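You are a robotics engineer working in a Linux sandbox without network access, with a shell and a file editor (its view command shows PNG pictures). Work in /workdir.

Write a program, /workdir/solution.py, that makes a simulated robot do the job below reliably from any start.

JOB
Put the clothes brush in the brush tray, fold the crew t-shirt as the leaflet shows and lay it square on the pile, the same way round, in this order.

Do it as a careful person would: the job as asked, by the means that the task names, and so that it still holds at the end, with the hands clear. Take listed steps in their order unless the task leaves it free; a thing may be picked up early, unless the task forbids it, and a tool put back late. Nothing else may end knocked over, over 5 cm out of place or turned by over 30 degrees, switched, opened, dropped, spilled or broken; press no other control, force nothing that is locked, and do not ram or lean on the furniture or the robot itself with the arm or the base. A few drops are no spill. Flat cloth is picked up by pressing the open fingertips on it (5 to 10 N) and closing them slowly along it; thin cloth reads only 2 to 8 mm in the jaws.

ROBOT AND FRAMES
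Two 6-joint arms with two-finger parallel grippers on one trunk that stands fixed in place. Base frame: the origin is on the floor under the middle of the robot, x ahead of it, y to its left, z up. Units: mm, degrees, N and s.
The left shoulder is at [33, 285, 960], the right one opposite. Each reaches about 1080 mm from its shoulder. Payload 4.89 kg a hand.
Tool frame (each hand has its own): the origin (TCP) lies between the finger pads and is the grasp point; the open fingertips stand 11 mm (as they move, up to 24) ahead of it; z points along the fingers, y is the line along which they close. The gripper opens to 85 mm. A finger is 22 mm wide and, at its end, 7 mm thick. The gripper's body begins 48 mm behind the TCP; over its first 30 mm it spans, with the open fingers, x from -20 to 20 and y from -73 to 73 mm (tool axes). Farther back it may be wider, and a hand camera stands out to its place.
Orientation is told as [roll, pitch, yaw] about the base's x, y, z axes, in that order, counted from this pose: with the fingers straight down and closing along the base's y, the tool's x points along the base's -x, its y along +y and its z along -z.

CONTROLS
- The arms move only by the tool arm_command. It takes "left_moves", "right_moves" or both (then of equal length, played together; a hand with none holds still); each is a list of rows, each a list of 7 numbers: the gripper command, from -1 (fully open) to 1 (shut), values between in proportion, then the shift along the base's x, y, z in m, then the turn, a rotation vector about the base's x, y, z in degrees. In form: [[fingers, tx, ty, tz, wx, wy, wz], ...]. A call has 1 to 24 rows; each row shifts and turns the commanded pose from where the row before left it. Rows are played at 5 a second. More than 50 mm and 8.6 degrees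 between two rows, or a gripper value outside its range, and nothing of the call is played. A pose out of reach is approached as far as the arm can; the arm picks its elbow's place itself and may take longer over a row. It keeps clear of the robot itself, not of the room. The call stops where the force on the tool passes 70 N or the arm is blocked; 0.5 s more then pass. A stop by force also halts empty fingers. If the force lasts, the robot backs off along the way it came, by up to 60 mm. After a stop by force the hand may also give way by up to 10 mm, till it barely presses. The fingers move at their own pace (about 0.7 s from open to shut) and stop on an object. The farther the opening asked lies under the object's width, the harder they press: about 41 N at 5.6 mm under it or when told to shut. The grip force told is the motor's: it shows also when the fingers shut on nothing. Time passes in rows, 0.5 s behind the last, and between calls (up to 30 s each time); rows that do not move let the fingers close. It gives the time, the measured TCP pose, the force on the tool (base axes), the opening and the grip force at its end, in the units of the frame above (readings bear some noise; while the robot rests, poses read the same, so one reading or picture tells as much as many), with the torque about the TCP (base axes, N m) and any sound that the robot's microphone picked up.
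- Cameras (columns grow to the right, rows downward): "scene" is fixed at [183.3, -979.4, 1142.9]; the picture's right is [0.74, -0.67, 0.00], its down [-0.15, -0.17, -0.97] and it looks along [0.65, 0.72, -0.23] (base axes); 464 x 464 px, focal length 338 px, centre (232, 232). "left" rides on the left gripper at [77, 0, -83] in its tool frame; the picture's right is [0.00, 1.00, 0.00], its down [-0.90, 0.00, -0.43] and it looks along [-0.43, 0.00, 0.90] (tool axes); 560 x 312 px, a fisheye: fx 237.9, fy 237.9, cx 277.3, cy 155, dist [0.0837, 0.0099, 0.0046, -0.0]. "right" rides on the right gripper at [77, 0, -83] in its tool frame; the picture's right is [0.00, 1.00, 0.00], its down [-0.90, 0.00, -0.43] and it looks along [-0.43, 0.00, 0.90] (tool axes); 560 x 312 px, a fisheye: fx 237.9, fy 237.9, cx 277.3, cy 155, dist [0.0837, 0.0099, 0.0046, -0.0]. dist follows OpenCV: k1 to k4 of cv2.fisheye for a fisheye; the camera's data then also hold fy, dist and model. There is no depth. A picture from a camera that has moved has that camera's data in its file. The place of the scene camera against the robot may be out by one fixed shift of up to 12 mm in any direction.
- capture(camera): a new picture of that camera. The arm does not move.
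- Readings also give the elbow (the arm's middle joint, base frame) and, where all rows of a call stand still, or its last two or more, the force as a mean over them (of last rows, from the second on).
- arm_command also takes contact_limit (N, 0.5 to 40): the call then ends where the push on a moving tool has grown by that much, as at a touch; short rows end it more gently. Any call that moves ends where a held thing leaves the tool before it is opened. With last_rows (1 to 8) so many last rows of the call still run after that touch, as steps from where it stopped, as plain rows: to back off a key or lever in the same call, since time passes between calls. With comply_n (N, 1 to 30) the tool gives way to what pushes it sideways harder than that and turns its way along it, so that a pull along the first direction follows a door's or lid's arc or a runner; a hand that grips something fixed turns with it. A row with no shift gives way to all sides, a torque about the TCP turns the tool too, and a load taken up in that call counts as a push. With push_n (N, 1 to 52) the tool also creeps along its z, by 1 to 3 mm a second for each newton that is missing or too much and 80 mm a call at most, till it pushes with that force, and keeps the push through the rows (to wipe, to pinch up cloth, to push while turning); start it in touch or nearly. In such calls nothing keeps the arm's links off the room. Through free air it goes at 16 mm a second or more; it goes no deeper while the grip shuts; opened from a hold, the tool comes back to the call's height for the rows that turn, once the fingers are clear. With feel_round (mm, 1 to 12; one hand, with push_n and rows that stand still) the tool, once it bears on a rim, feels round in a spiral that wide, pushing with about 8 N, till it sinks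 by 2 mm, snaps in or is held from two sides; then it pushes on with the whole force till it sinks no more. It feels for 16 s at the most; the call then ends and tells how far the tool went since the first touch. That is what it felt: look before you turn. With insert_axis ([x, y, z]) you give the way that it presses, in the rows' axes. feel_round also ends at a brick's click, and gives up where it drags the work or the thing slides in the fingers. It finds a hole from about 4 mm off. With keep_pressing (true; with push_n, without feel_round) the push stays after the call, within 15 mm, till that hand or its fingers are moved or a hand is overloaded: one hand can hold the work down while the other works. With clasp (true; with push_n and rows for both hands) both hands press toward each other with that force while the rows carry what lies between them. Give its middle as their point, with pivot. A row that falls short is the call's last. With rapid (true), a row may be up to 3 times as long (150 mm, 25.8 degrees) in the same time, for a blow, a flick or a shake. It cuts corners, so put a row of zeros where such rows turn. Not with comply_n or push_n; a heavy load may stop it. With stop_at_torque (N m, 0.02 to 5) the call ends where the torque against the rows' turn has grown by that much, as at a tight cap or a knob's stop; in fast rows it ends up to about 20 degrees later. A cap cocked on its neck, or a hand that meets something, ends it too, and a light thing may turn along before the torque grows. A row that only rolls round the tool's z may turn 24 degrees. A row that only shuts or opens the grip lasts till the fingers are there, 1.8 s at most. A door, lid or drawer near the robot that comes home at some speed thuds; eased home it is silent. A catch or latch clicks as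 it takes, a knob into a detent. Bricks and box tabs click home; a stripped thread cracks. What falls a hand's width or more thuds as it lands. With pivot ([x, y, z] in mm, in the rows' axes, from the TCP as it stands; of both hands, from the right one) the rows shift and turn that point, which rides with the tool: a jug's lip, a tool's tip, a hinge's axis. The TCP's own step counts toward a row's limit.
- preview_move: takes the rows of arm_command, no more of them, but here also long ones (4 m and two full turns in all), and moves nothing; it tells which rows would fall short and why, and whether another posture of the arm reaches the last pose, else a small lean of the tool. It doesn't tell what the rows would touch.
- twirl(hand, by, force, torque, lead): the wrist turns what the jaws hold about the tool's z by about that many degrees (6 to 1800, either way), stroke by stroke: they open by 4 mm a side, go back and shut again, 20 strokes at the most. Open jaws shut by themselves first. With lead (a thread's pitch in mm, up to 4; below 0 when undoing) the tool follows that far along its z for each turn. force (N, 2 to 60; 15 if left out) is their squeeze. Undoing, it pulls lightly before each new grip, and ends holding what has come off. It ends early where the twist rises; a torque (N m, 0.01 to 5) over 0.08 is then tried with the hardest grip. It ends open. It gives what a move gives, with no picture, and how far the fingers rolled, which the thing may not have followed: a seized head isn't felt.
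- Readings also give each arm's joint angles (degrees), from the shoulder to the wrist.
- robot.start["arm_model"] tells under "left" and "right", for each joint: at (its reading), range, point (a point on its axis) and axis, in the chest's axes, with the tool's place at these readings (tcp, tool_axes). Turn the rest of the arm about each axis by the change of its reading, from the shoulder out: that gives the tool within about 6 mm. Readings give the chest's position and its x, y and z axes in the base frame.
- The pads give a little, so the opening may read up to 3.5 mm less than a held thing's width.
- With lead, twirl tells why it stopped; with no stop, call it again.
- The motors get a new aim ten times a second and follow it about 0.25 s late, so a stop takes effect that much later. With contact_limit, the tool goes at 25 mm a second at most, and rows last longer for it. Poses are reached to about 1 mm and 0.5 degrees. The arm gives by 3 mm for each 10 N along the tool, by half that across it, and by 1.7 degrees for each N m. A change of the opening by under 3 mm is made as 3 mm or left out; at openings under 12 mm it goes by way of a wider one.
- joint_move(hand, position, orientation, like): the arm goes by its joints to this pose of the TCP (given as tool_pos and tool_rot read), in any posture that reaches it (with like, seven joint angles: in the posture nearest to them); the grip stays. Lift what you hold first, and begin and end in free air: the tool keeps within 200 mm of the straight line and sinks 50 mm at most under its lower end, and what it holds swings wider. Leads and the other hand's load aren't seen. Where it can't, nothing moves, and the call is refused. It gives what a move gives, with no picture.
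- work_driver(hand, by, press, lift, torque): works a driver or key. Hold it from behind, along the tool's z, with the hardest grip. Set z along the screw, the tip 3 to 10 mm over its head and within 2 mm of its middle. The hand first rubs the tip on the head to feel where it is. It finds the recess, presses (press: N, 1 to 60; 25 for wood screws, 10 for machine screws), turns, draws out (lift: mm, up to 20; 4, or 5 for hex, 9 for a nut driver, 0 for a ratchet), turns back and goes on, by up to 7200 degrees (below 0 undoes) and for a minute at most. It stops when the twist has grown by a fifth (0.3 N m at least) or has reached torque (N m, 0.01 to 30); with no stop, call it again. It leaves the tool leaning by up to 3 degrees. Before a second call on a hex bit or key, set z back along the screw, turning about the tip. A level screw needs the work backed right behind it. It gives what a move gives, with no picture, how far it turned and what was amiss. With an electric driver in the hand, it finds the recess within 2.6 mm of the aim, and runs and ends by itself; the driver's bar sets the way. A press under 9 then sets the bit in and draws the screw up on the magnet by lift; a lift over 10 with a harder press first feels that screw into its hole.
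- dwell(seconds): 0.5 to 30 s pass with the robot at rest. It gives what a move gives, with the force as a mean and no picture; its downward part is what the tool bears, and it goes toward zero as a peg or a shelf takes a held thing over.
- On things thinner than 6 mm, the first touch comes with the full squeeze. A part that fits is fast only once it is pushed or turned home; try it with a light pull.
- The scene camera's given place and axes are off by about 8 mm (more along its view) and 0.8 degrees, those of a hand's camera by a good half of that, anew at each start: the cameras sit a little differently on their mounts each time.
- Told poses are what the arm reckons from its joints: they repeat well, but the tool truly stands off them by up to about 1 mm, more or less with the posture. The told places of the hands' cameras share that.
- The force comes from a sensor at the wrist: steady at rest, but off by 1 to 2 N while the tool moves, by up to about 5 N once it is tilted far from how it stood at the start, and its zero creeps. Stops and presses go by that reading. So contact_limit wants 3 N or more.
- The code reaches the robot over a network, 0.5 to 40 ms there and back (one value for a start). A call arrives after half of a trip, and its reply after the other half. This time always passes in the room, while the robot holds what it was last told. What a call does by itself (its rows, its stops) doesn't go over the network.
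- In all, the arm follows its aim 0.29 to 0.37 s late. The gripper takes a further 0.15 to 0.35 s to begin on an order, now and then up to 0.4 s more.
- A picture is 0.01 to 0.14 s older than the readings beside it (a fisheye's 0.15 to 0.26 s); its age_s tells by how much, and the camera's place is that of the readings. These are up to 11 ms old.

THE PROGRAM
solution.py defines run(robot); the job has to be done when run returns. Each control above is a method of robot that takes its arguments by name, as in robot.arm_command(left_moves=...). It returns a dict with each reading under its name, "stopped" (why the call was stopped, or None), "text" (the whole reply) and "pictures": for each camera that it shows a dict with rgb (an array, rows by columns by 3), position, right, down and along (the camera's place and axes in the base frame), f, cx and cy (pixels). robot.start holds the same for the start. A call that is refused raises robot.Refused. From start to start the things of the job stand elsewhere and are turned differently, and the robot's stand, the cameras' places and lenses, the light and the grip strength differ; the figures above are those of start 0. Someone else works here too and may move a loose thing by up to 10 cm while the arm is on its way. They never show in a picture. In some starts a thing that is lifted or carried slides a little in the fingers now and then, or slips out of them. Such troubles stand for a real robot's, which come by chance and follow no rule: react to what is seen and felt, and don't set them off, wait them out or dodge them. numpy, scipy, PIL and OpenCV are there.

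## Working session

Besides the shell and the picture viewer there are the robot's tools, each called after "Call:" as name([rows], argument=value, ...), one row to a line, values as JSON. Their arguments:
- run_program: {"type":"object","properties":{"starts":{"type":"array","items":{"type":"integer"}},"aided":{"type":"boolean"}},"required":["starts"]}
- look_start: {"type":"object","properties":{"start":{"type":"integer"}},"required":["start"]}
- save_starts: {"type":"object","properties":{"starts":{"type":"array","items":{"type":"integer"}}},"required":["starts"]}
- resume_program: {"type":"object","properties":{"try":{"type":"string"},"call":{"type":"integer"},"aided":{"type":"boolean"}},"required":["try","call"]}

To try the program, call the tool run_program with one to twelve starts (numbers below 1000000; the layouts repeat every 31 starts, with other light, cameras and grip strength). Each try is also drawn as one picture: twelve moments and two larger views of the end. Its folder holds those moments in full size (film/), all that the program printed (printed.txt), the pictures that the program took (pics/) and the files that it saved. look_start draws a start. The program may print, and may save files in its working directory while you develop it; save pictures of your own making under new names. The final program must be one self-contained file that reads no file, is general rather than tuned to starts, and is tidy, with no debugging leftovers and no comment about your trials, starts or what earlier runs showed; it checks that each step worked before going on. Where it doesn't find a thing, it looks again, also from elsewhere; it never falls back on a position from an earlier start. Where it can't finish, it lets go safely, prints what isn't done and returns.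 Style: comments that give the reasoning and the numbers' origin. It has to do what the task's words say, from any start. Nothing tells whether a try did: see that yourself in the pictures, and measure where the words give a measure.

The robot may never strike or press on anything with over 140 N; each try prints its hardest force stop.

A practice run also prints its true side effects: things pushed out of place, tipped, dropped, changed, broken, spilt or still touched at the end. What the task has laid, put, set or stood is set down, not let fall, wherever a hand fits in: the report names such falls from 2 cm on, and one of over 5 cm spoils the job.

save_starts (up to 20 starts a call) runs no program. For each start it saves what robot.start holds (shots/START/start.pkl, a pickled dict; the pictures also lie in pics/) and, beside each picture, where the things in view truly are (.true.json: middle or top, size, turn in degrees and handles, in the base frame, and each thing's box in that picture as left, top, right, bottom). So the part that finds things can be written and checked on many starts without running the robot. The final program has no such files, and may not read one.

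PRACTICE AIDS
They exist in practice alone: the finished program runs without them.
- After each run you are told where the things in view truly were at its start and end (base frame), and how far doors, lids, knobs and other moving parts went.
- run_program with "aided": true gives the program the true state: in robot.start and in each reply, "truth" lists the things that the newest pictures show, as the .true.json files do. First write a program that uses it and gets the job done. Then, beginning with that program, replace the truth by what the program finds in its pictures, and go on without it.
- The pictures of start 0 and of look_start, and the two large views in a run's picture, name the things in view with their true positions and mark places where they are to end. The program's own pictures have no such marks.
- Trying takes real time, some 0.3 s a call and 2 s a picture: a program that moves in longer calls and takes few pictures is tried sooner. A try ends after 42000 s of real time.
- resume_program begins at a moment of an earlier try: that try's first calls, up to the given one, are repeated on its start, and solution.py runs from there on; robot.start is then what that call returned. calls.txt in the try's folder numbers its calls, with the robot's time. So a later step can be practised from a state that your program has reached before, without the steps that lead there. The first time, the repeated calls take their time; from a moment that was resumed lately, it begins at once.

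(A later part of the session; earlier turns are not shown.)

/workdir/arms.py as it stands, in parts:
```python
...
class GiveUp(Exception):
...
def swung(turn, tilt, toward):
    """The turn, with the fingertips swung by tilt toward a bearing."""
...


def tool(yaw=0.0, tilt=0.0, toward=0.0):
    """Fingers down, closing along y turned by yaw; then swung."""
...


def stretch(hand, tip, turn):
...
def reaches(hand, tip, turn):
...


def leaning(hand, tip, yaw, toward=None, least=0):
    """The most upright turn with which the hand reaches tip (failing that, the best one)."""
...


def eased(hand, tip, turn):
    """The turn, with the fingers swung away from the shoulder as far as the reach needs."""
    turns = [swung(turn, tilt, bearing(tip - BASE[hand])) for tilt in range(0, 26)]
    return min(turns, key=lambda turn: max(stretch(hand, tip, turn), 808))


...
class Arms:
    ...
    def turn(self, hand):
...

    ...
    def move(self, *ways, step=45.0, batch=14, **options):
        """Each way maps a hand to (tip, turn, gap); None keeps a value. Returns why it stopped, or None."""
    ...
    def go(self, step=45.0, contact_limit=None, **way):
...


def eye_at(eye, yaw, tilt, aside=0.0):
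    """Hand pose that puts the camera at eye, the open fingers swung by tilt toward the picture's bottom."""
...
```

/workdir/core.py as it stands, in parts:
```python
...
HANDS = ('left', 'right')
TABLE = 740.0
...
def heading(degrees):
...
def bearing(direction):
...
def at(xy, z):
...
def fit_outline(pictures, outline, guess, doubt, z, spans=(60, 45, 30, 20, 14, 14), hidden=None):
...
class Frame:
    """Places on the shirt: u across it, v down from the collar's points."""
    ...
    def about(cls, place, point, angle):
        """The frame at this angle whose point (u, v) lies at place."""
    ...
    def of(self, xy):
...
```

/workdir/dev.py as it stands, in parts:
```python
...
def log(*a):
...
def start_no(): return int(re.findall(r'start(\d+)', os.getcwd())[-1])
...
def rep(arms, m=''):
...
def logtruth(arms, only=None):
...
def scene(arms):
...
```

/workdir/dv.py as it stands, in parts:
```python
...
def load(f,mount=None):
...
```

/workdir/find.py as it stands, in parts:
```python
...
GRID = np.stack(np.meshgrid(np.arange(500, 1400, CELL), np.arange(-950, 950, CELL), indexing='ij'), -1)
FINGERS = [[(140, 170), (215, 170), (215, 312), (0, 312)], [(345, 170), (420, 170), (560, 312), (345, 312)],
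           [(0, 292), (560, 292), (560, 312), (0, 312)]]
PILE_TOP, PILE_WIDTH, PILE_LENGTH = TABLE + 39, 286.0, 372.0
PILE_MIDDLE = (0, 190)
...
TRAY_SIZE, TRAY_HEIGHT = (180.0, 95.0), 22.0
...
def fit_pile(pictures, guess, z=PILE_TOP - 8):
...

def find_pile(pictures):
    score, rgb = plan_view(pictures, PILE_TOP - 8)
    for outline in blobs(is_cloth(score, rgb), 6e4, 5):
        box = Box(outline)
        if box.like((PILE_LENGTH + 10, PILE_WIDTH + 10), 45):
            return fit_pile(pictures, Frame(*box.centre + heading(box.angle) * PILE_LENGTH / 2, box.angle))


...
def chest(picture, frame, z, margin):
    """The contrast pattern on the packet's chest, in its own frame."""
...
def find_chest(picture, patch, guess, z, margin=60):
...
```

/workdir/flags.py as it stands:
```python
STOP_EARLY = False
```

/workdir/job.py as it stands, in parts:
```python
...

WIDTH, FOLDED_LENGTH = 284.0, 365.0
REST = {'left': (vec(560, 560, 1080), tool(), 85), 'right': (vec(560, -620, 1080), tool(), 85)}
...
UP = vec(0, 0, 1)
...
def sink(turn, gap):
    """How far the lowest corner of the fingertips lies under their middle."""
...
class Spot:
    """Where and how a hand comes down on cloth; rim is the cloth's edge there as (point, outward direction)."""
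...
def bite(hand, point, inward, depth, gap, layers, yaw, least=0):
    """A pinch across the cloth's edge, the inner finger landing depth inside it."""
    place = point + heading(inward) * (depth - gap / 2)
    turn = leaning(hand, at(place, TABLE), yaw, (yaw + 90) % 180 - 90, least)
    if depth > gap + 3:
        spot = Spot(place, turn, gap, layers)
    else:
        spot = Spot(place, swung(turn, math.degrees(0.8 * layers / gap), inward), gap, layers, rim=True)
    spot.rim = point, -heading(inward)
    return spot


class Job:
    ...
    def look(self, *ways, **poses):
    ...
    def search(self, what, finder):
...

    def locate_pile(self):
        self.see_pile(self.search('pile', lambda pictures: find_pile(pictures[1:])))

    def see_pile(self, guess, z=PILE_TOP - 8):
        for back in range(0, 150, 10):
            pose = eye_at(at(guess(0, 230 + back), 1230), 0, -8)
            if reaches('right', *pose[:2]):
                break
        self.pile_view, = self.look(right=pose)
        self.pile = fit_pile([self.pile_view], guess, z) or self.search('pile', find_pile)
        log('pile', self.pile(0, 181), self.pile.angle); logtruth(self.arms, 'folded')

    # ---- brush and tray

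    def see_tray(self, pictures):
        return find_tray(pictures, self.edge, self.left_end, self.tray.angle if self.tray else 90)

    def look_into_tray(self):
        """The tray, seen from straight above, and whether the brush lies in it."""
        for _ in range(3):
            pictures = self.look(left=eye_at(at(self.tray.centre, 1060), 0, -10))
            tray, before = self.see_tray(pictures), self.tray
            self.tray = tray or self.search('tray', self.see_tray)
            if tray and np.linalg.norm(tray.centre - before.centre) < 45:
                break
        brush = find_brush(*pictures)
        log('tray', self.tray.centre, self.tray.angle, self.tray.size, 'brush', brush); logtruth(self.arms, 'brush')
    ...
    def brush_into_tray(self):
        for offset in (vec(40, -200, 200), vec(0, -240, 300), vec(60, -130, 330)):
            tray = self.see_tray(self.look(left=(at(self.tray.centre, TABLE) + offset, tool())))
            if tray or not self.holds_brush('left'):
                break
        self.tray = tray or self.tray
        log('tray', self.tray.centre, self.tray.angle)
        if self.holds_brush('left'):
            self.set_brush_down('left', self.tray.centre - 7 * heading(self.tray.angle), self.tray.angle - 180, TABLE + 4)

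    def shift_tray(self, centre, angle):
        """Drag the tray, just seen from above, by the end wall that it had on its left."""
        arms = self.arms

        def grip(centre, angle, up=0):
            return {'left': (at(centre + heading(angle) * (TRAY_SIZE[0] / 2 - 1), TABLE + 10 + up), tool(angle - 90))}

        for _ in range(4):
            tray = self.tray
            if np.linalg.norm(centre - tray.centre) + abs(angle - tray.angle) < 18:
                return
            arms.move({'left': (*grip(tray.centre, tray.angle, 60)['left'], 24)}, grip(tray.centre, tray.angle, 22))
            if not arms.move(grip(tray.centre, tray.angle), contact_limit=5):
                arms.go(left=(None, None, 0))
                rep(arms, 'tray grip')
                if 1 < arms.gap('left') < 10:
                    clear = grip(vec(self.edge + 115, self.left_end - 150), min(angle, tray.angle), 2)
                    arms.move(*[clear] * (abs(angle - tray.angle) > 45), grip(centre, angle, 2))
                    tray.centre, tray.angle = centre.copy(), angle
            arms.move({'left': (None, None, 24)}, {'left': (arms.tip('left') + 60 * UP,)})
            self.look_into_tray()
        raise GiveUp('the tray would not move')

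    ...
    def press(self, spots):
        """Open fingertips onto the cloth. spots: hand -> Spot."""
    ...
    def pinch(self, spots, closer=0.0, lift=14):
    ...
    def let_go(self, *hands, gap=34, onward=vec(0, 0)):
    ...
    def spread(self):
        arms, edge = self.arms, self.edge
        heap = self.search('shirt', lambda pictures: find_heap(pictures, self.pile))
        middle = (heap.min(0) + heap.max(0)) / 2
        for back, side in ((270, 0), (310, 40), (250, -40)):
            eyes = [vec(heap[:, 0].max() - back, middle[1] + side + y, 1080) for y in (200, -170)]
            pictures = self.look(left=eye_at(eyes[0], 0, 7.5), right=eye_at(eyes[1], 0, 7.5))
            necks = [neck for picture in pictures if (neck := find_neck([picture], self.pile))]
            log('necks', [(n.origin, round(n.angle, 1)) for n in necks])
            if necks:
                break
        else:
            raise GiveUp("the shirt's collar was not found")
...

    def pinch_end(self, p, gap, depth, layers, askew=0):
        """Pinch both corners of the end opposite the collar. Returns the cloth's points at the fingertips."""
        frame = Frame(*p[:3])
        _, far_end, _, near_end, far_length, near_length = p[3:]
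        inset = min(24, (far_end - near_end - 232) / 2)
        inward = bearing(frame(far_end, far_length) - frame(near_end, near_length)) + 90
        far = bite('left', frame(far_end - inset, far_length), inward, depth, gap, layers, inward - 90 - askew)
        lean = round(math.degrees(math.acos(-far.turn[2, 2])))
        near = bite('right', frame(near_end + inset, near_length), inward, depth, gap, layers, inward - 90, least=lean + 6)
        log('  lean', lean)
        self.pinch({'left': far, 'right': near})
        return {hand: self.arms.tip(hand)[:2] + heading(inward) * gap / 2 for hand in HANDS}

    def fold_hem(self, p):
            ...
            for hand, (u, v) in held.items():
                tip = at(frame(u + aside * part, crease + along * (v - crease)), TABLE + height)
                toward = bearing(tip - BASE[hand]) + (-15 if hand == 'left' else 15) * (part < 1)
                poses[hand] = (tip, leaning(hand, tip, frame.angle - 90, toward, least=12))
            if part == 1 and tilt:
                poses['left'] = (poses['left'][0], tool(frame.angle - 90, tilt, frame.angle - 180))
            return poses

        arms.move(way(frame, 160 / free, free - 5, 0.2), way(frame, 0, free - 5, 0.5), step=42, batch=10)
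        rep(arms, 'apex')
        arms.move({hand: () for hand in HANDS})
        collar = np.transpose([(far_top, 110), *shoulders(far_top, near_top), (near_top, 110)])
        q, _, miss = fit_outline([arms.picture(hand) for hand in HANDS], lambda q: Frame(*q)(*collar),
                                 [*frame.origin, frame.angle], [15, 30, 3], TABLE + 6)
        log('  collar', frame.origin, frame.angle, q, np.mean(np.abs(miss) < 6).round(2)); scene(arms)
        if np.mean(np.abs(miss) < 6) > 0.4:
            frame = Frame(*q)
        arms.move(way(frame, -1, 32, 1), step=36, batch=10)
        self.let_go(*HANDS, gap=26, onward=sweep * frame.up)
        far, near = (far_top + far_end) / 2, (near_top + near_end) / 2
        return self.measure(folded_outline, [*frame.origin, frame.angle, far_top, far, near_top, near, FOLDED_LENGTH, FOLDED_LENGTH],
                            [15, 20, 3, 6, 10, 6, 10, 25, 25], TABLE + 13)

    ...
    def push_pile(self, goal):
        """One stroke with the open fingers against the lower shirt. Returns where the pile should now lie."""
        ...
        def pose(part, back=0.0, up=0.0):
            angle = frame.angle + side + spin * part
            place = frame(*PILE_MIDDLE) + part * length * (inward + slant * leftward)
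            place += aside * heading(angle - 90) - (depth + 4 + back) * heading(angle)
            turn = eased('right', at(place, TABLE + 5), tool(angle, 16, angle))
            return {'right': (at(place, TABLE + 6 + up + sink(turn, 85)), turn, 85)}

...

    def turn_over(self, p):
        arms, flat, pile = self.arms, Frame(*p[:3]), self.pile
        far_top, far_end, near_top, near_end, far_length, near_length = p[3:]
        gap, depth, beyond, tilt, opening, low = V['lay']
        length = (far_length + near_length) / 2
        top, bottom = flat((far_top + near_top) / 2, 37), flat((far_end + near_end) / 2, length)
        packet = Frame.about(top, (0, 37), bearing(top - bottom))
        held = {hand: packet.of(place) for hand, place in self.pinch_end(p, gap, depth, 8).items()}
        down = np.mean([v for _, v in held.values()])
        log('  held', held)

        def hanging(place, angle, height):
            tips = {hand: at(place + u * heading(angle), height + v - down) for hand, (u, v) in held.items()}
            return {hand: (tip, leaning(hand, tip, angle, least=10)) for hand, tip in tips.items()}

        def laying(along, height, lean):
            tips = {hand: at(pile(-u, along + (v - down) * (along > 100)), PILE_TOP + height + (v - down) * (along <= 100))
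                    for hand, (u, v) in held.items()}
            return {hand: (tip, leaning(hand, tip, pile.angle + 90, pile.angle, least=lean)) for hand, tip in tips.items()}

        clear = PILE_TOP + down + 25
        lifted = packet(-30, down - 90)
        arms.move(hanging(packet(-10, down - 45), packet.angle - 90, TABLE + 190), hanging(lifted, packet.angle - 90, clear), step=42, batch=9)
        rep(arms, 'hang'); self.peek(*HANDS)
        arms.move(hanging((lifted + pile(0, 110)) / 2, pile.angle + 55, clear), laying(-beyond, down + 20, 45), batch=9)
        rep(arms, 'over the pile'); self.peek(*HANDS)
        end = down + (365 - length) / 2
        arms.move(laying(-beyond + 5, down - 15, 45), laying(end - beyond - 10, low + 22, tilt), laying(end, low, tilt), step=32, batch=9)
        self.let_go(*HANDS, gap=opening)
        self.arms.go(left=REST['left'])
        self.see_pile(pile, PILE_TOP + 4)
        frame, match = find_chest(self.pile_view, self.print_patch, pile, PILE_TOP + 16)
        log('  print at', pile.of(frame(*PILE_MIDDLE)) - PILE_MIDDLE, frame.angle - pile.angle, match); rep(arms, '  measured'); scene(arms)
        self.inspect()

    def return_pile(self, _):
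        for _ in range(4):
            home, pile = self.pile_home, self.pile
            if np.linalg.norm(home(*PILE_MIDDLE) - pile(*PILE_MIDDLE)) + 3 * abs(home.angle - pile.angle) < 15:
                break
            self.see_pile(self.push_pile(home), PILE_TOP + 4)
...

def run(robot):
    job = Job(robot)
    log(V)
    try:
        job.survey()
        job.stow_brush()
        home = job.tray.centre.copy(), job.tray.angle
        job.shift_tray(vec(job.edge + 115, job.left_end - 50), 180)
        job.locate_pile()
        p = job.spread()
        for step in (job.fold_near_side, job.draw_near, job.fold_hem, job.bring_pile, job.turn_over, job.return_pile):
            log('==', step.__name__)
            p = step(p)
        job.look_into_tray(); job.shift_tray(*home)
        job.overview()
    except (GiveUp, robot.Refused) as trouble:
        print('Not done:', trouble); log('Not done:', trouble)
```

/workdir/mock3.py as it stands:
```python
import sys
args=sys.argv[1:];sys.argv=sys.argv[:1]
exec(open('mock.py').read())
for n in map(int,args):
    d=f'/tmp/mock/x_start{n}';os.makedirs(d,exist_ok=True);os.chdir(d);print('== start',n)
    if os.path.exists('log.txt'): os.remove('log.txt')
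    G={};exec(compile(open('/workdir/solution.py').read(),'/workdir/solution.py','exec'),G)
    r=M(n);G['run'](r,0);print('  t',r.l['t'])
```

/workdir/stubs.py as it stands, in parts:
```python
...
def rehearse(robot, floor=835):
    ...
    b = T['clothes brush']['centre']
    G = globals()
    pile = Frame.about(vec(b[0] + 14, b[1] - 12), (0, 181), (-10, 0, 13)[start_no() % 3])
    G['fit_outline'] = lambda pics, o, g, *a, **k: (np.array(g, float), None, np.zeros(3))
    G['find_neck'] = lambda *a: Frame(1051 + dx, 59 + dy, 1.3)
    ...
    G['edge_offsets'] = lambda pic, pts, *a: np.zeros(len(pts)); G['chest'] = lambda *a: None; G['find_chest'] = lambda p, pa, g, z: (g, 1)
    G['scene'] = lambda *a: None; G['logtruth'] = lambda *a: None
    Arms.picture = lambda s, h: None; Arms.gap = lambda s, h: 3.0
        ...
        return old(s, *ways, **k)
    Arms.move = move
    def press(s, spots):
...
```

View /workdir/v/lay019.png

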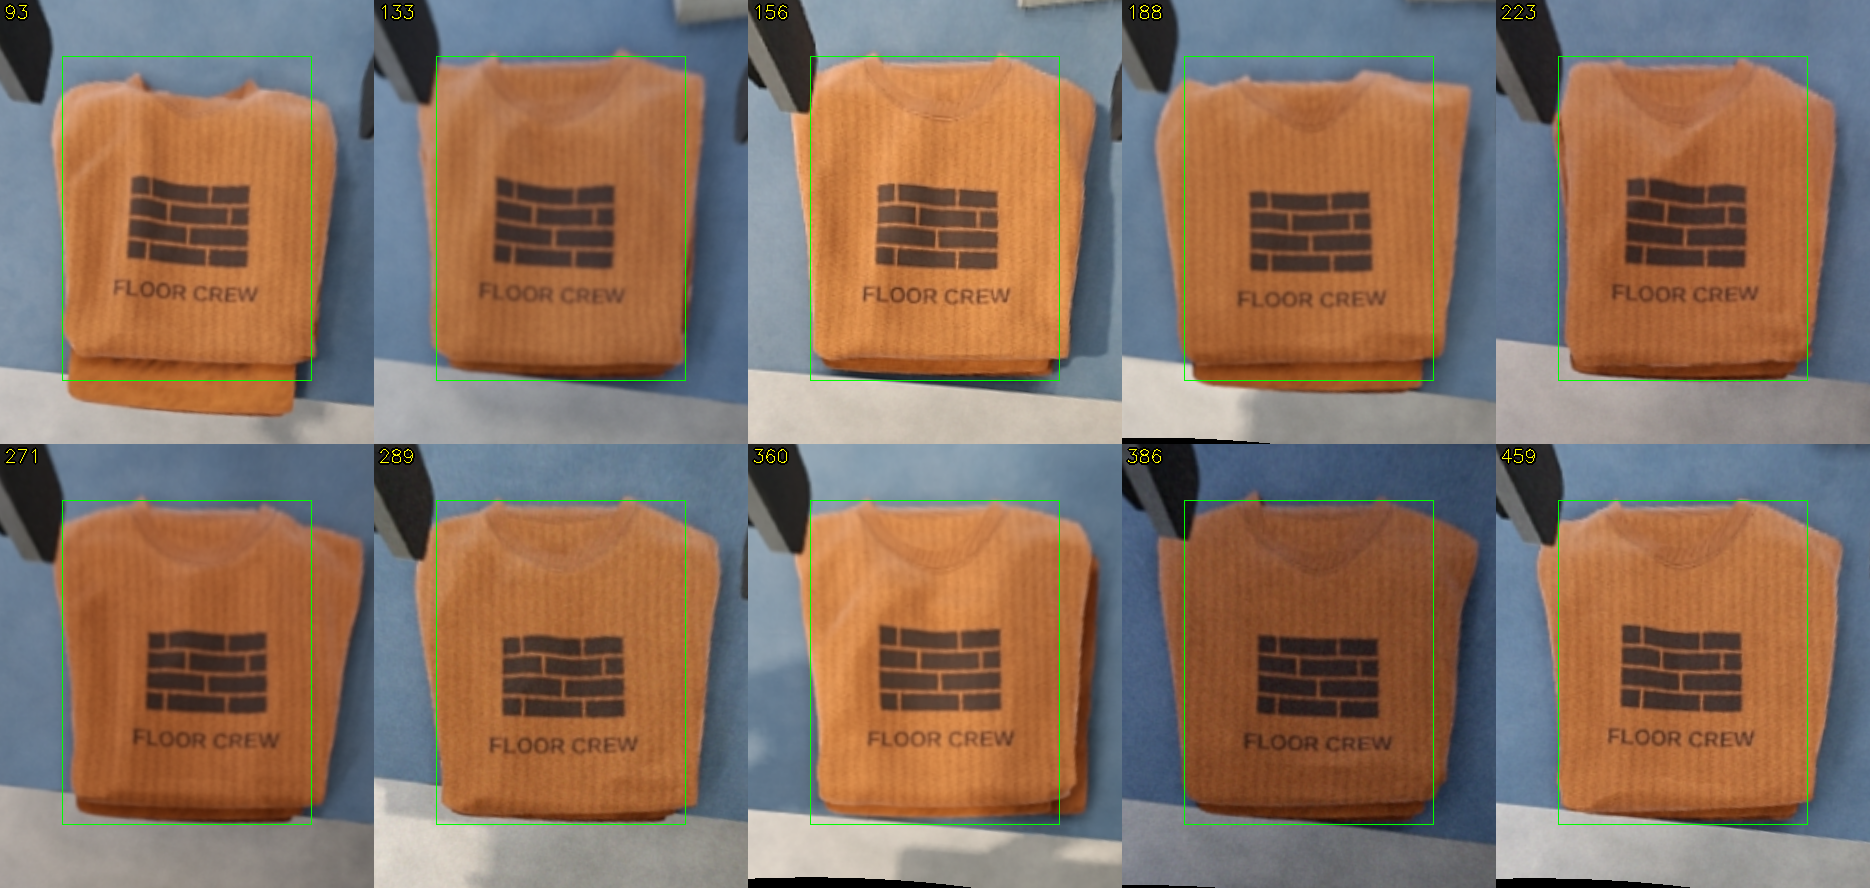

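View /workdir/v/hem019.png

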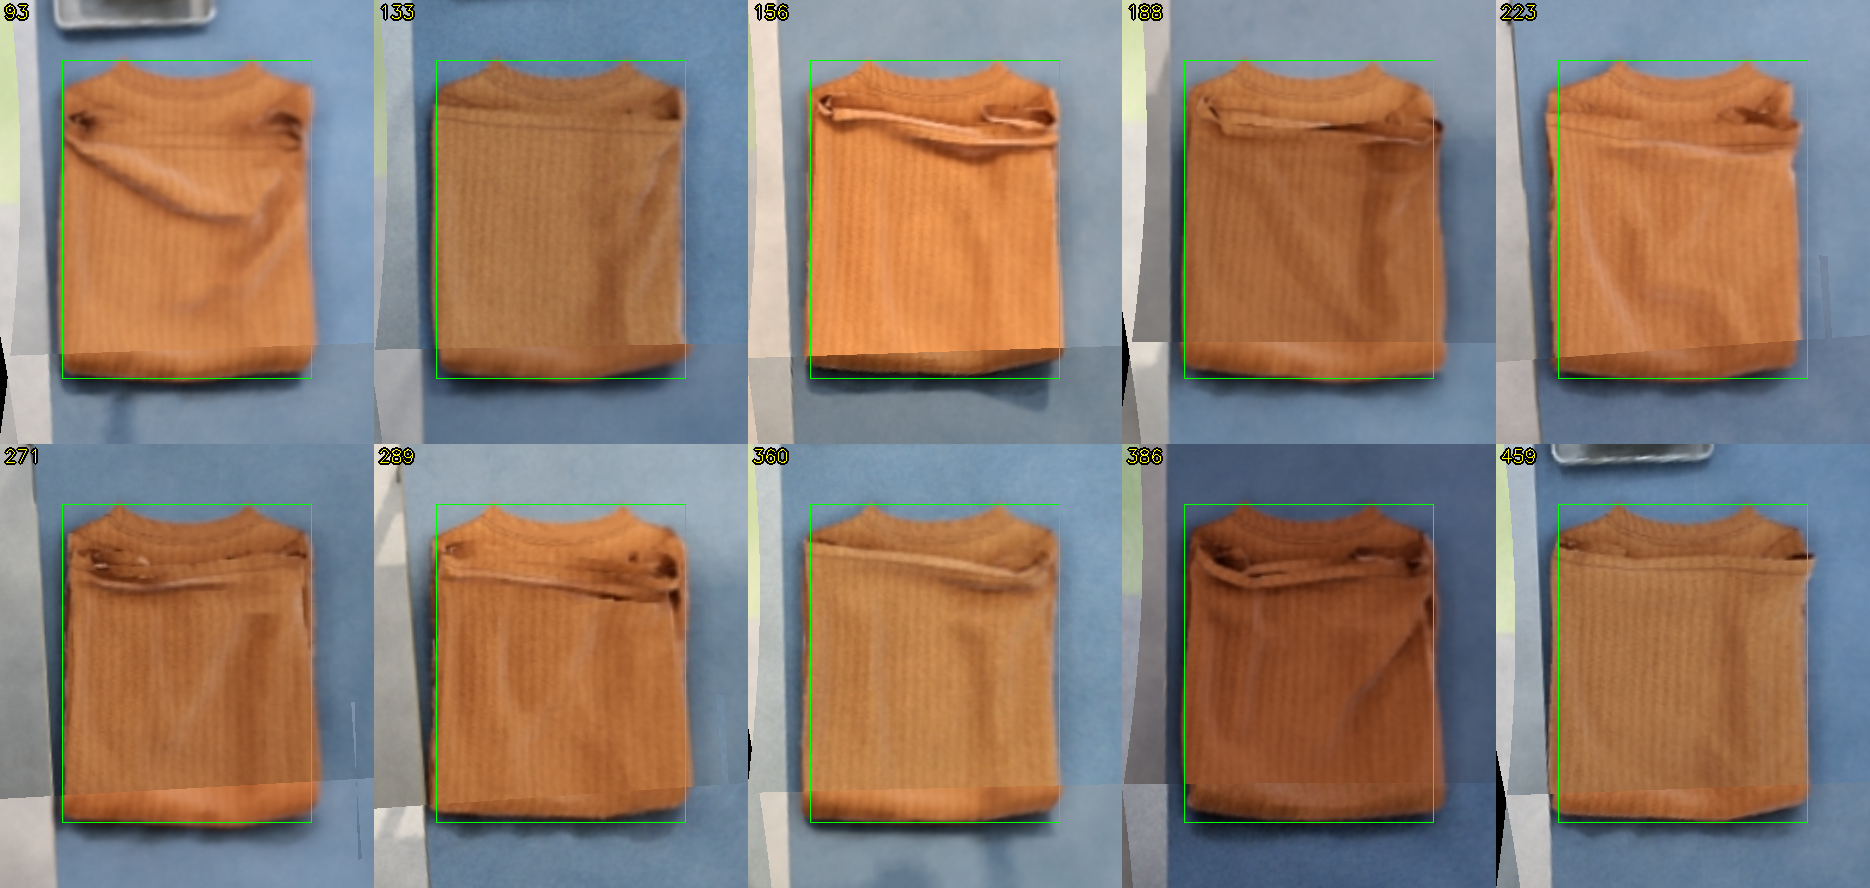

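```bash
cd /workdir; sed -n '/== fold_hem/,$p' runs/019_start133/log.txt | grep -v truth | cut -c1-210; ls runs/019_start133; tail -22 runs/019_start133/calls.txt | cut -c1-200
```

```text
== fold_hem
  lean 25
  rim left [1.4 1.3 1. ]
  rim right [0.3 0.3 0.2]
  press t=165.8 real=2715 l:[ 885.1 -113.3  747.6] F[-0.4, 1.3, -0.5] gap 30.4/0.1 r:[ 642.2 -121.8  748.8] F[-0.2, 0.1, -0.4] gap 30.0/0.9 
  press t=166.7 real=2770 l:[ 885.3 -113.4  746.8] F[0.2, 0.9, 1.8] gap 30.4/0.2 r:[ 642.1 -121.9  748.5] F[-0.5, 0.3, 2.7] gap 30.0/0.0 
  press t=167.6 real=2820 l:[ 885.3 -113.5  746.6] F[0.2, 0.9, 3.3] gap 30.4/0.7 r:[ 642.1 -121.9  748.4] F[-1.4, 0.0, 4.8] gap 30.0/0.4 
  shut t=169.1 real=2950 l:[ 885.6 -113.   749.3] F[-0.7, 3.0, 4.2] gap 2.8/43.0 r:[ 642.2 -121.9  749.3] F[-0.2, 0.9, 4.3] gap 2.4/42.8 
  pinched t=170.2 real=3051 l:[ 884.9 -113.4  759. ] F[-0.8, 1.5, -2.0] gap 2.8/42.8 r:[ 642.  -121.9  760.1] F[-0.1, 0.0, -1.6] gap 2.4/43.3 
  held {'left': array([116.4, 657.8]), 'right': array([-126.7,  661.9])} free 290.83978838006794 slide 67.13403748593527
apex t=174.7 real=3393 l:[ 883.2  121.7 1025.6] F[0.0, 0.9, -1.3] gap 2.8/42.2 r:[ 640.4  118.7 1025.5] F[-0.4, 0.7, -0.8] gap 2.4/43.0 
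  collar [765.4 489. ] 90.42592267098784 [770.9 504.8  89.4] 0.96
  before letting go t=180.4 real=3803 l:[884.8 426.7 771.3] F[0.0, 0.2, 0.5] gap 2.8/42.6 r:[641.9 430.  771.9] F[0.0, -0.4, -1.0] gap 2.4/43.0 
  guess [ 770.9  504.8   89.4  133.6  137.2 -142.1 -146.2  365.   365. ]
  FIT   [ 770.2  508.4   88.7  137.2  142.8 -147.7 -146.9  359.4  367.7] seen 1.0 good 0.95
  measured t=187.3 real=3955 l:[ 687.6  447.5 1194.6] F[0.3, 0.8, -0.1] gap 85.2/0.0 r:[ 688.4  -95.  1194.9] F[-0.1, 0.3, -0.2] gap 85.2/0.2 
== bring_pile
goal [797.  -69.2]
  fit_pile [1024.4 -439.4    2.7  140.4  138.4 -139.9 -138.3  365.5  361.2] 0.94
pile [ 843.6 -447.8] 2.6592596966720277
  stroke side 90 slant 0.06 aside 11 way [-46.6 378.2] spin 2.3
  pushed t=199.6 real=4005 l:[ 557.9  562.8 1079.7] F[0.3, 0.4, -0.9] gap 85.2/0.0 r:[ 807.6 -215.6  737.4] F[-0.4, -1.2, -0.4] gap 85.2/0.7 
  fit_pile [ 972.   -46.4    7.3  140.9  137.4 -140.5 -137.4  364.8  365.4] 0.82
pile [792.4 -69.5] 7.3275594251295075
== turn_over
  lean 9
  rim left [-7.9 -7.9 -7.9]
  rim right [ -9.8 -10.9 -11.9]
  press t=210.0 real=4115 l:[879.3 167.3 745.7] F[-0.3, -0.1, 3.4] gap 40.4/0.7 r:[638.  164.9 746.6] F[-0.4, 0.9, 3.2] gap 40.4/0.4 
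  press t=210.8 real=4172 l:[879.4 167.2 745.2] F[-0.1, -0.1, 3.9] gap 40.4/1.1 r:[638.  165.  746.5] F[-1.2, -0.7, 5.2] gap 40.8/0.9 
  shut t=212.4 real=4308 l:[880.5 168.6 751.2] F[-0.2, 2.1, 11.6] gap 6.8/43.1 r:[638.  166.3 749.6] F[-1.0, 1.7, 6.4] gap 6.8/42.9 
  pinched t=213.5 real=4403 l:[879.2 168.  758.1] F[1.2, 0.6, 0.6] gap 5.6/42.5 r:[638.5 164.5 759.5] F[0.4, 1.0, -0.1] gap 6.4/42.7 
  held {'left': array([120.2, 322.7]), 'right': array([-121.6,  325.7])}
hang t=218.0 real=4705 l:[ 850.3  275.5 1126. ] F[-0.4, 1.0, -1.6] gap 5.6/42.4 r:[ 609.5  276.4 1127.6] F[-0.4, 0.4, -1.8] gap 6.4/42.7 
over the pile t=223.6 real=5015 l:[ 989.4   81.  1121.4] F[0.0, 1.0, -3.8] gap 4.8/42.7 r:[1021.3 -162.4 1122.8] F[-0.7, 0.1, -2.8] gap 6.0/43.1 
  before letting go t=228.7 real=5334 l:[634.8  35.7 795.1] F[1.9, 0.8, -2.1] gap 4.8/43.0 r:[ 663.1 -208.7  793.6] F[2.1, 0.8, 0.5] gap 6.4/42.5 
  fit_pile [ 996.1  -71.3    3.3  142.   140.5 -140.2 -141.5  367.5  366.2] 0.43
  fit_pile [ 997.9  -28.6    5.7  140.   140.  -140.9 -140.5  365.   364.6] 0.44
  fit_pile [ 995.9  -27.3    5.   140.   140.  -140.1 -140.   365.7  364.5] 0.42
  fit_pile [ 997.7  -22.6    8.8  140.1  141.3 -142.2 -141.   365.3  364.7] 0.39
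Not done: pile not found
calls.txt
film
film.png
log.txt
pics
printed.txt
solution.py
197 223.7 s capture
198 223.7 s capture
199 226.4 s arm_command
200 228.7 s arm_command
201 228.8 s capture
202 228.8 s capture
203 228.8 s capture
204 231.4 s arm_command
205 233.6 s arm_command
206 236.1 s arm_command
207 238.5 s arm_command
208 240.6 s arm_command
209 240.6 s capture
210 243.6 s arm_command
211 243.6 s capture
212 243.6 s capture
213 245.6 s arm_command
214 245.6 s capture
215 245.6 s capture
216 248.2 s arm_command
217 248.2 s capture
218 248.2 s capture
```

```bash
cd /workdir; ls -t v | tr '\n' ' ' | cut -c1-1500; echo; ls v | grep -i leaf; ls runs | head -20 | tr '\n' ' '; cat shots/0/pics/000_scene.true.json | python -c "
import json,sys
for t in json.load(sys.stdin)['things']: print(t)"
```

```text
hem019.png lay019.png a.png b.png p2.png p1.png leaf.png left24.png right24.png scene24.png left12.png right12.png scene12.png left0.png right0.png scene0.png 

leaf.png
002_start1 004_start0 005_start0 006_start31 007_start0 007_start18 007_start7 008_start0 008_start18 008_start19 008_start20 008_start25 008_start4 008_start7 008_start9 009_start0 009_start1 009_start11 009_start13 009_start14 {'name': 'clothes brush', 'centre': [821.0, -484.0, 796.0], 'size': [42.0, 130.0, 33.0], 'yaw': -78.0, 'tilt': 0, 'foot_top_z': [779.0, 812.0], 'box': [275, 272, 312, 302]}
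{'name': 'crew tray', 'top': [726.0, 347.0, 744.0], 'size': [89.0, 174.0], 'yaw': 8.0}
{'name': 'orange crew t-shirt', 'centre': [845.0, 15.0, 749.0], 'corners': [[871.0, -317.0, 742.0], [1051.0, 138.0, 742.0], [805.0, 370.0, 742.0], [650.0, -110.0, 742.0]], 'top_z': 811.0, 'own_corners': [[927.0, -86.0, 775.0], [772.0, 81.0, 765.0], [892.0, -300.0, 741.0], [832.0, 367.0, 741.0]], 'lies_open': 0.5, 'neck': [1032.0, 58.0, 742.0], 'box': [136, 236, 260, 285]}
{'name': 'brush tray', 'centre': [726.0, 347.0, 751.0], 'size': [95.0, 180.0, 22.0], 'yaw': 8.0, 'tilt': 0, 'foot_top_z': [740.0, 762.0], 'box': [97, 235, 140, 251]}
```

View /workdir/v/leaf.png

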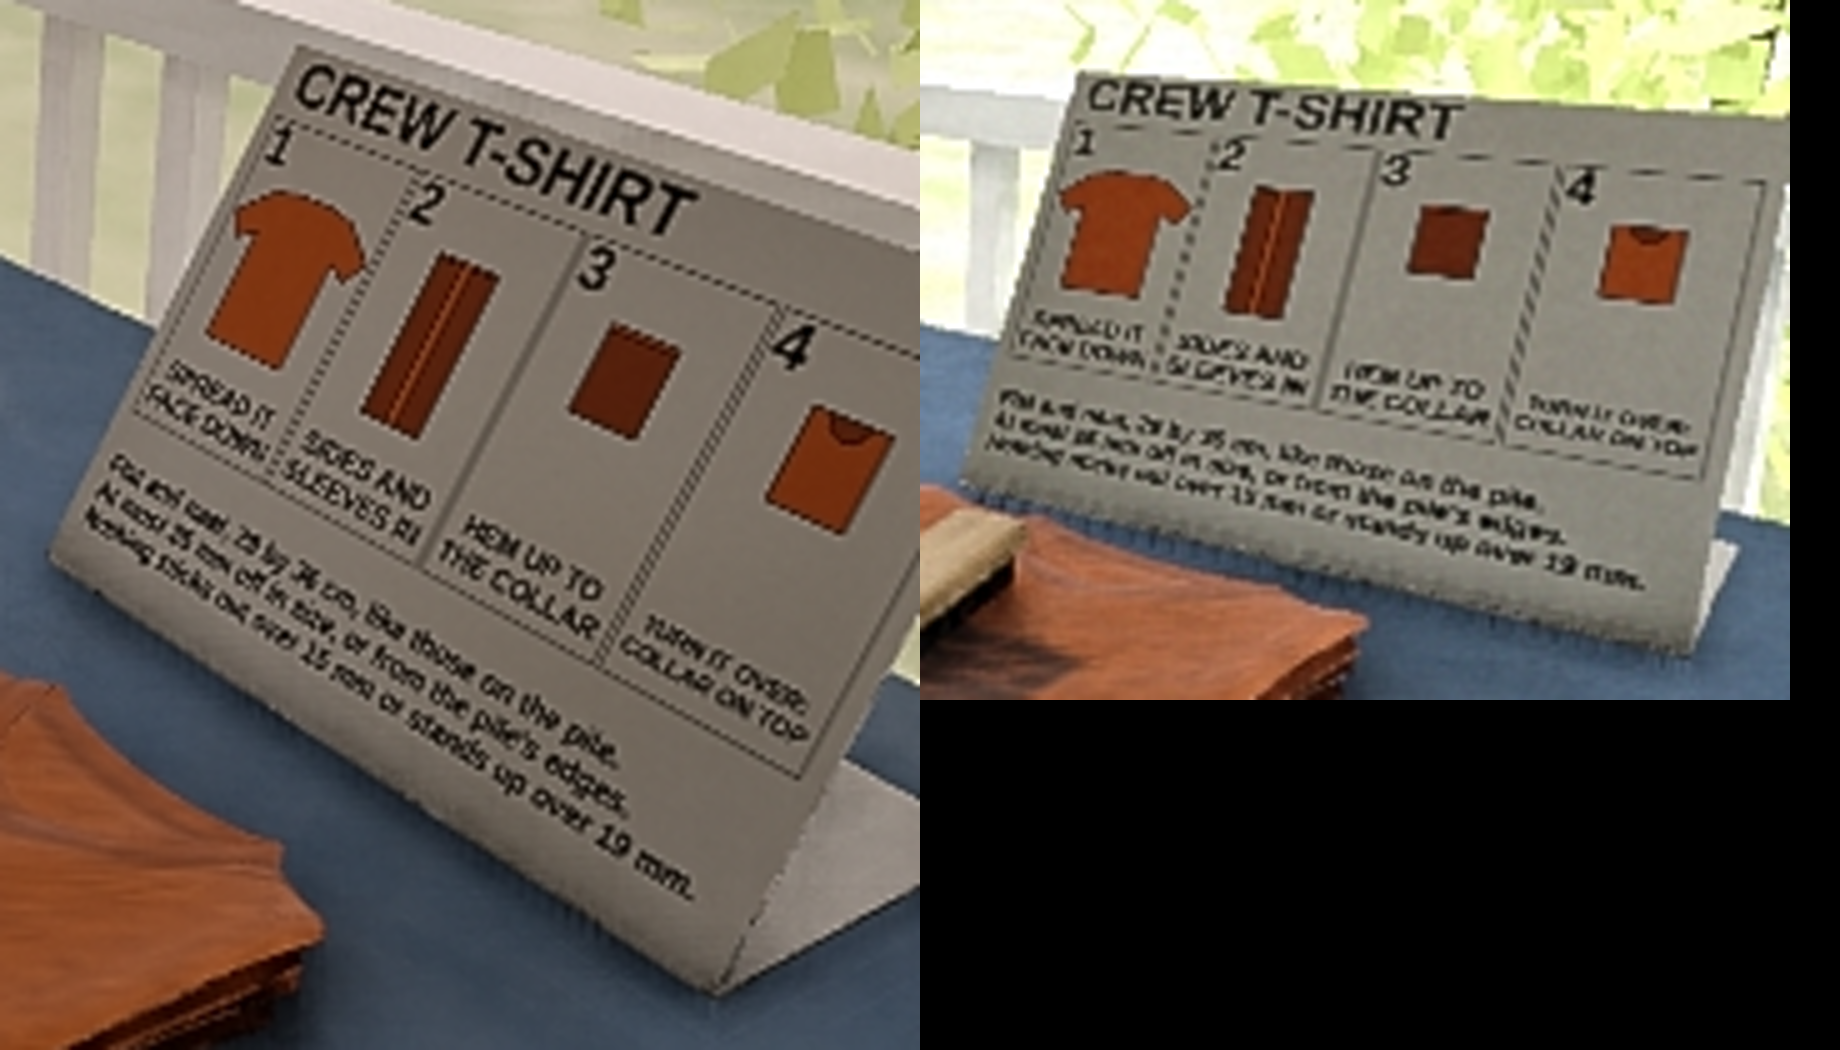

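```bash
cd /workdir; python - <<'EOF'
import re
a=open('arms.py').read()
a=a.replace('''def eased(hand''','''def pitched(hand, tip, yaw, lean, pitch=0):
    """The turn with this lean in the plane of the pads, tipped out of that plane as near to pitch as the reach allows."""
    values = sorted(range(-56, 57), key=lambda value: abs(value - pitch))
    turns = [swung(tool(yaw, lean, yaw), value, yaw + 90) for value in values[::2]]
    return min(turns, key=lambda turn: max(stretch(hand, tip, turn), 800))


def eased(hand''').replace('''    values = sorted(range(-56, 57), key=lambda value: abs(value - pitch))
    turns = [swung(tool(yaw, lean, yaw), value, yaw + 90) for value in values[::2]]''','''    values = sorted(range(-56, 57, 2), key=lambda value: abs(value - pitch))
    turns = [swung(tool(yaw, lean, yaw), value, yaw + 90) for value in values]''')
open('arms.py','w').write(a)

f=open('find.py').read()
f=f.replace("[[(140, 170), (215, 170), (215, 312), (0, 312)], [(345, 170), (420, 170), (560, 312), (345, 312)],","[[(135, 178), (215, 178), (215, 312), (0, 312)], [(345, 178), (425, 178), (560, 312), (345, 312)],")
f=f.replace('''def find_pile(''','''def fit_stack(picture, guess):
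    """The pile with the folded shirt on it, whose soft outline may differ from the pile's."""
    p, _, miss = fit_outline([picture], folded_outline, [*guess.origin, guess.angle, *np.repeat([142, -142, 365], 2)],
                             [30, 30, 4, 12, 12, 12, 12, 10, 10], PILE_TOP + 4, (45, 30, 24, 24))
    log('  fit_stack', p, np.mean(np.abs(miss) < 10).round(2))
    return Frame(*p[:3]) if np.mean(np.abs(miss) < 10) > 0.5 else None


def find_pile(''')
open('find.py','w').write(f)

j=open('job.py').read()
j=j.replace("WIDTH, FOLDED_LENGTH = 284.0, 365.0","WIDTH, FOLDED_LENGTH = 284.0, 360.0")
j=j.replace("((270, 0), (310, 40), (250, -40))","((225, 0), (190, 40), (260, -40))")
# pile views
old=j[j.index("    def locate_pile"):j.index("    # ---- brush and tray")]
new='''    def locate_pile(self):
        self.see_pile(self.search('pile', lambda pictures: find_pile(pictures[1:])))

    def view_pile(self, guess):
        for back in range(0, 150, 10):
            pose = eye_at(at(guess(0, 230 + back), 1230), 0, -8)
            if reaches('right', *pose[:2]):
                break
        return self.look(right=pose)[0]

    def see_pile(self, guess):
        self.pile_view = self.view_pile(guess)
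        self.pile = fit_pile([self.pile_view], guess) or self.search('pile', find_pile)
        log('pile', self.pile(0, 181), self.pile.angle); logtruth(self.arms, 'folded')

    def see_print(self, guess):
        """The laid shirt's frame, by the print on its chest."""
        picture = self.view_pile(guess)
        fit_stack(picture, guess)
        frame, match = find_chest(picture, self.print_patch, guess, PILE_TOP + 16)
        log('print', frame(0, 181), frame.angle, 'match', round(match, 2)); logtruth(self.arms)
        if match < 0.5:
            raise GiveUp("the shirt's print does not show on the pile")
        return frame

'''
j=j.replace(old,new)
j=j.replace("self.tray.centre - 7 * heading(self.tray.angle)","self.tray.centre - 10 * heading(self.tray.angle)")
j=j.replace('''        def grip(centre, angle, up=0):
            return {'left': (at(centre + heading(angle) * (TRAY_SIZE[0] / 2 - 1), TABLE + 10 + up), tool(angle - 90))}

        for _ in range(4):''','''        def grip(centre, angle, up=0):
            return {'left': (at(centre + heading(angle) * (TRAY_SIZE[0] / 2 + outward), TABLE + 10 + up), tool(angle - 90))}

        for outward in (0, 4, -3, 8, 0):''').replace("grip(tray.centre, tray.angle, 60)['left'], 24)}","grip(tray.centre, tray.angle, 60)['left'], 21)}").replace("arms.move({'left': (None, None, 24)}, {'left': (arms.tip('left') + 60 * UP,)})","arms.move({'left': (None, None, 21)}, {'left': (arms.tip('left') + 60 * UP,)})")
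old=j[j.index("    def pinch_end"):j.index("        arms.move(way(frame, 160")]
new='''    def pinch_end(self, p, gap, depth, layers, inset=24):
        """Pinch the end opposite the collar at both sides. Returns the cloth's points at the fingertips and the hands' leans."""
        frame = Frame(*p[:3])
        _, far_end, _, near_end, far_length, near_length = p[3:]
        inset = min(inset, (far_end - near_end - 280) / 2 + inset)
        inward = bearing(frame(far_end, far_length) - frame(near_end, near_length)) + 90
        far = bite('left', frame(far_end - inset, far_length), inward, depth, gap, layers, inward - 90)
        vee = 6 + max(0, round(0.28 * (232 - (far_end - near_end - 2 * inset))))
        near = bite('right', frame(near_end + inset, near_length), inward, depth, gap, layers, inward - 90, least=far.lean + vee)
        log('  lean', far.lean, near.lean)
        self.pinch({'left': far, 'right': near})
        return ({hand: self.arms.tip(hand)[:2] + heading(inward) * gap / 2 for hand in HANDS},
                {'left': far.lean, 'right': near.lean})

    def fold_hem(self, p):
        arms, flat = self.arms, Frame(*p[:3])
        far_top, far_end, near_top, near_end, _, _ = p[3:]
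        places, leans = self.pinch_end(p, 30, 24, 4)
        held = {hand: flat.of(place) for hand, place in places.items()}
        aside = (far_top + near_top - far_end - near_end) / 2
        crease = FOLDED_LENGTH + 4
        free = np.mean([v for _, v in held.values()]) - crease
        slide = max(flat(0, crease)[1] - 120, 25)
        frame = Frame(*flat(0, slide), flat.angle)
        log('  held', held, 'free', free, 'slide', slide)

        def way(frame, along, height, part):
            poses = {}
            for hand, (u, v) in held.items():
                tip = at(frame(u + aside * part, crease + along * (v - crease)), TABLE + height)
                poses[hand] = (tip, pitched(hand, tip, frame.angle - 90, leans[hand], -25 * (part == 1)))
            return poses

'''
j=j.replace(old,new).replace("self.let_go(*HANDS, gap=26, onward=sweep * frame.up)","self.let_go(*HANDS, gap=26, onward=35 * frame.up)")
j=j.replace('''    spot.rim = point, -heading(inward)
''','''    spot.rim, spot.lean = (point, -heading(inward)), round(math.degrees(math.acos(min(-turn[2, 2], 1))))
''')
j=j.replace("tool(angle, 16, angle))","tool(angle, 12, angle))").replace("TABLE + 6 + up + sink(turn, 85)","TABLE + 2 + up + sink(turn, 85)")
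old=j[j.index("    def turn_over"):j.index("def run(")]
new='''    def turn_over(self, p):
        arms, flat, pile = self.arms, Frame(*p[:3]), self.pile
        far_top, far_end, near_top, near_end, far_length, near_length = p[3:]
        inset, toe = V['hang']
        length = (far_length + near_length) / 2
        top, bottom = flat((far_top + near_top) / 2, 37), flat((far_end + near_end) / 2, length)
        packet = Frame.about(top, (0, 37), bearing(top - bottom))
        places, leans = self.pinch_end(p, 40, 30, 8, inset)
        held = {hand: packet.of(place) for hand, place in places.items()}
        down = np.mean([v for _, v in held.values()])
        log('  held', held)

        def holding(place, yaw, height, pitch, upright=1, toed=1):
            poses = {}
            for hand, (u, v) in held.items():
                tip = at(place + u * heading(yaw) + (1 - upright) * (v - down) * heading(yaw + 90), height + upright * (v - down))
                poses[hand] = tip, pitched(hand, tip, yaw, leans[hand] - np.sign(u) * toe * toed, pitch)
            return poses

        clear, across = PILE_TOP + down + 46, pile.angle + 90
        lifted, end = packet(-70, down - 70), down + 29 + (365 - length) / 2
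        arms.move(holding(packet(-20, down - 35), packet.angle - 90, TABLE + 190, 0), holding(lifted, packet.angle - 90, clear - 20, 0),
                  holding((lifted + pile(0, 130)) / 2, pile.angle + 45, clear, -22), holding(pile(0, -15), across, clear, -44), step=49, batch=12)
        rep(arms, 'over the pile'); scene(arms)
        arms.move(holding(pile(0, 125), across, PILE_TOP + 250, -46), holding(pile(0, end - 25), across, PILE_TOP + 41, -50, 0, 0.4),
                  {**holding(pile(0, end), across, PILE_TOP + 16, -50, 0, 0), 'step': 20}, step=40, batch=12)
        self.let_go(*HANDS, gap=20)
        self.arms.go(left=REST['left'])
        self.shirt = self.see_print(pile)
        log('  print at', pile.of(self.shirt(*PILE_MIDDLE)) - PILE_MIDDLE, self.shirt.angle - pile.angle); rep(arms, '  measured'); scene(arms)
        self.inspect()
        if V['pat']:
            for v in (310, 190, 80):
                spots = {hand: Spot(pile(u, v), leaning(hand, at(pile(u, v), PILE_TOP), across, least=15), 70, 8, PILE_TOP, force=7)
                         for hand, u in (('left', -100), ('right', 100))}
                self.press(spots)
                arms.go(**{hand: (arms.tip(hand) + 80 * UP,) for hand in HANDS})
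                rep(arms, 'patted'); scene(arms)
            self.arms.go(left=REST['left'])
            self.inspect()

    def return_pile(self, _):
        home = self.pile_home
        middle, skew = self.shirt.of(self.pile(*PILE_MIDDLE)), self.pile.angle - self.shirt.angle
        for _ in range(4):
            if np.linalg.norm(home(*PILE_MIDDLE) - self.pile(*PILE_MIDDLE)) + 3 * abs(home.angle - self.pile.angle) < 18:
                break
            shirt = self.see_print(self.push_pile(home))
            self.pile = Frame.about(shirt(*middle), PILE_MIDDLE, shirt.angle + skew)
            log('pile', self.pile(0, 181), self.pile.angle, 'home', home(0, 181), home.angle)
        rep(self.arms, 'returned'); scene(self.arms)

    def inspect(self):
        for u, v, aside in ((-110, 290, -14), (110, 290, 14), (110, 130, 14), (-110, 130, -14)):
            self.look(right=eye_at(at(self.pile(u, v), 1060), self.pile.angle, 5, aside))
        log('inspected', self.arms.now['t'])


def variant(k):
    return dict(hang=((24, 8), (24, 16), (45, 0), (45, 10), (65, 0), (65, 10))[k % 6], pat=k % 4 == 3)


V = variant(start_no() // 31 - 3 if start_no() > 92 else start_no())


'''
j=j.replace(old,new)
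open('job.py','w').write(j)
s=open('stubs.py').read()
s=s.replace("G['scene'] =","G['fit_stack'] = lambda *a: None; G['fit_pile'] = lambda p, g: g; G['scene'] =").replace("Arms.move = move","Arms.move = move; Job.inspect = lambda s: None; V['pat'] = V['pat'] and start_no() == 3")
open('stubs.py','w').write(s)
EOF
sh mk.sh find.py dev.py flags.py job.py stubs.py; python mock3.py 0 1 2 3 4 5 6 7 8 9 10 23 2>&1 | grep -v '^  [a-z_]*$' | head -80
```

```text
== start 0
  t 128.8
== start 1
  t 126.5
== start 2
  t 126.0
== start 3
  t 141.4
== start 4
  t 127.4
== start 5
  t 126.9
== start 6
  t 125.0
== start 7
  t 130.3
== start 8
  t 125.4
== start 9
  t 126.2
== start 10
  t 124.1
== start 23
!!REACH right [ 956.   56. 1005.] 817
  t 123.6
```

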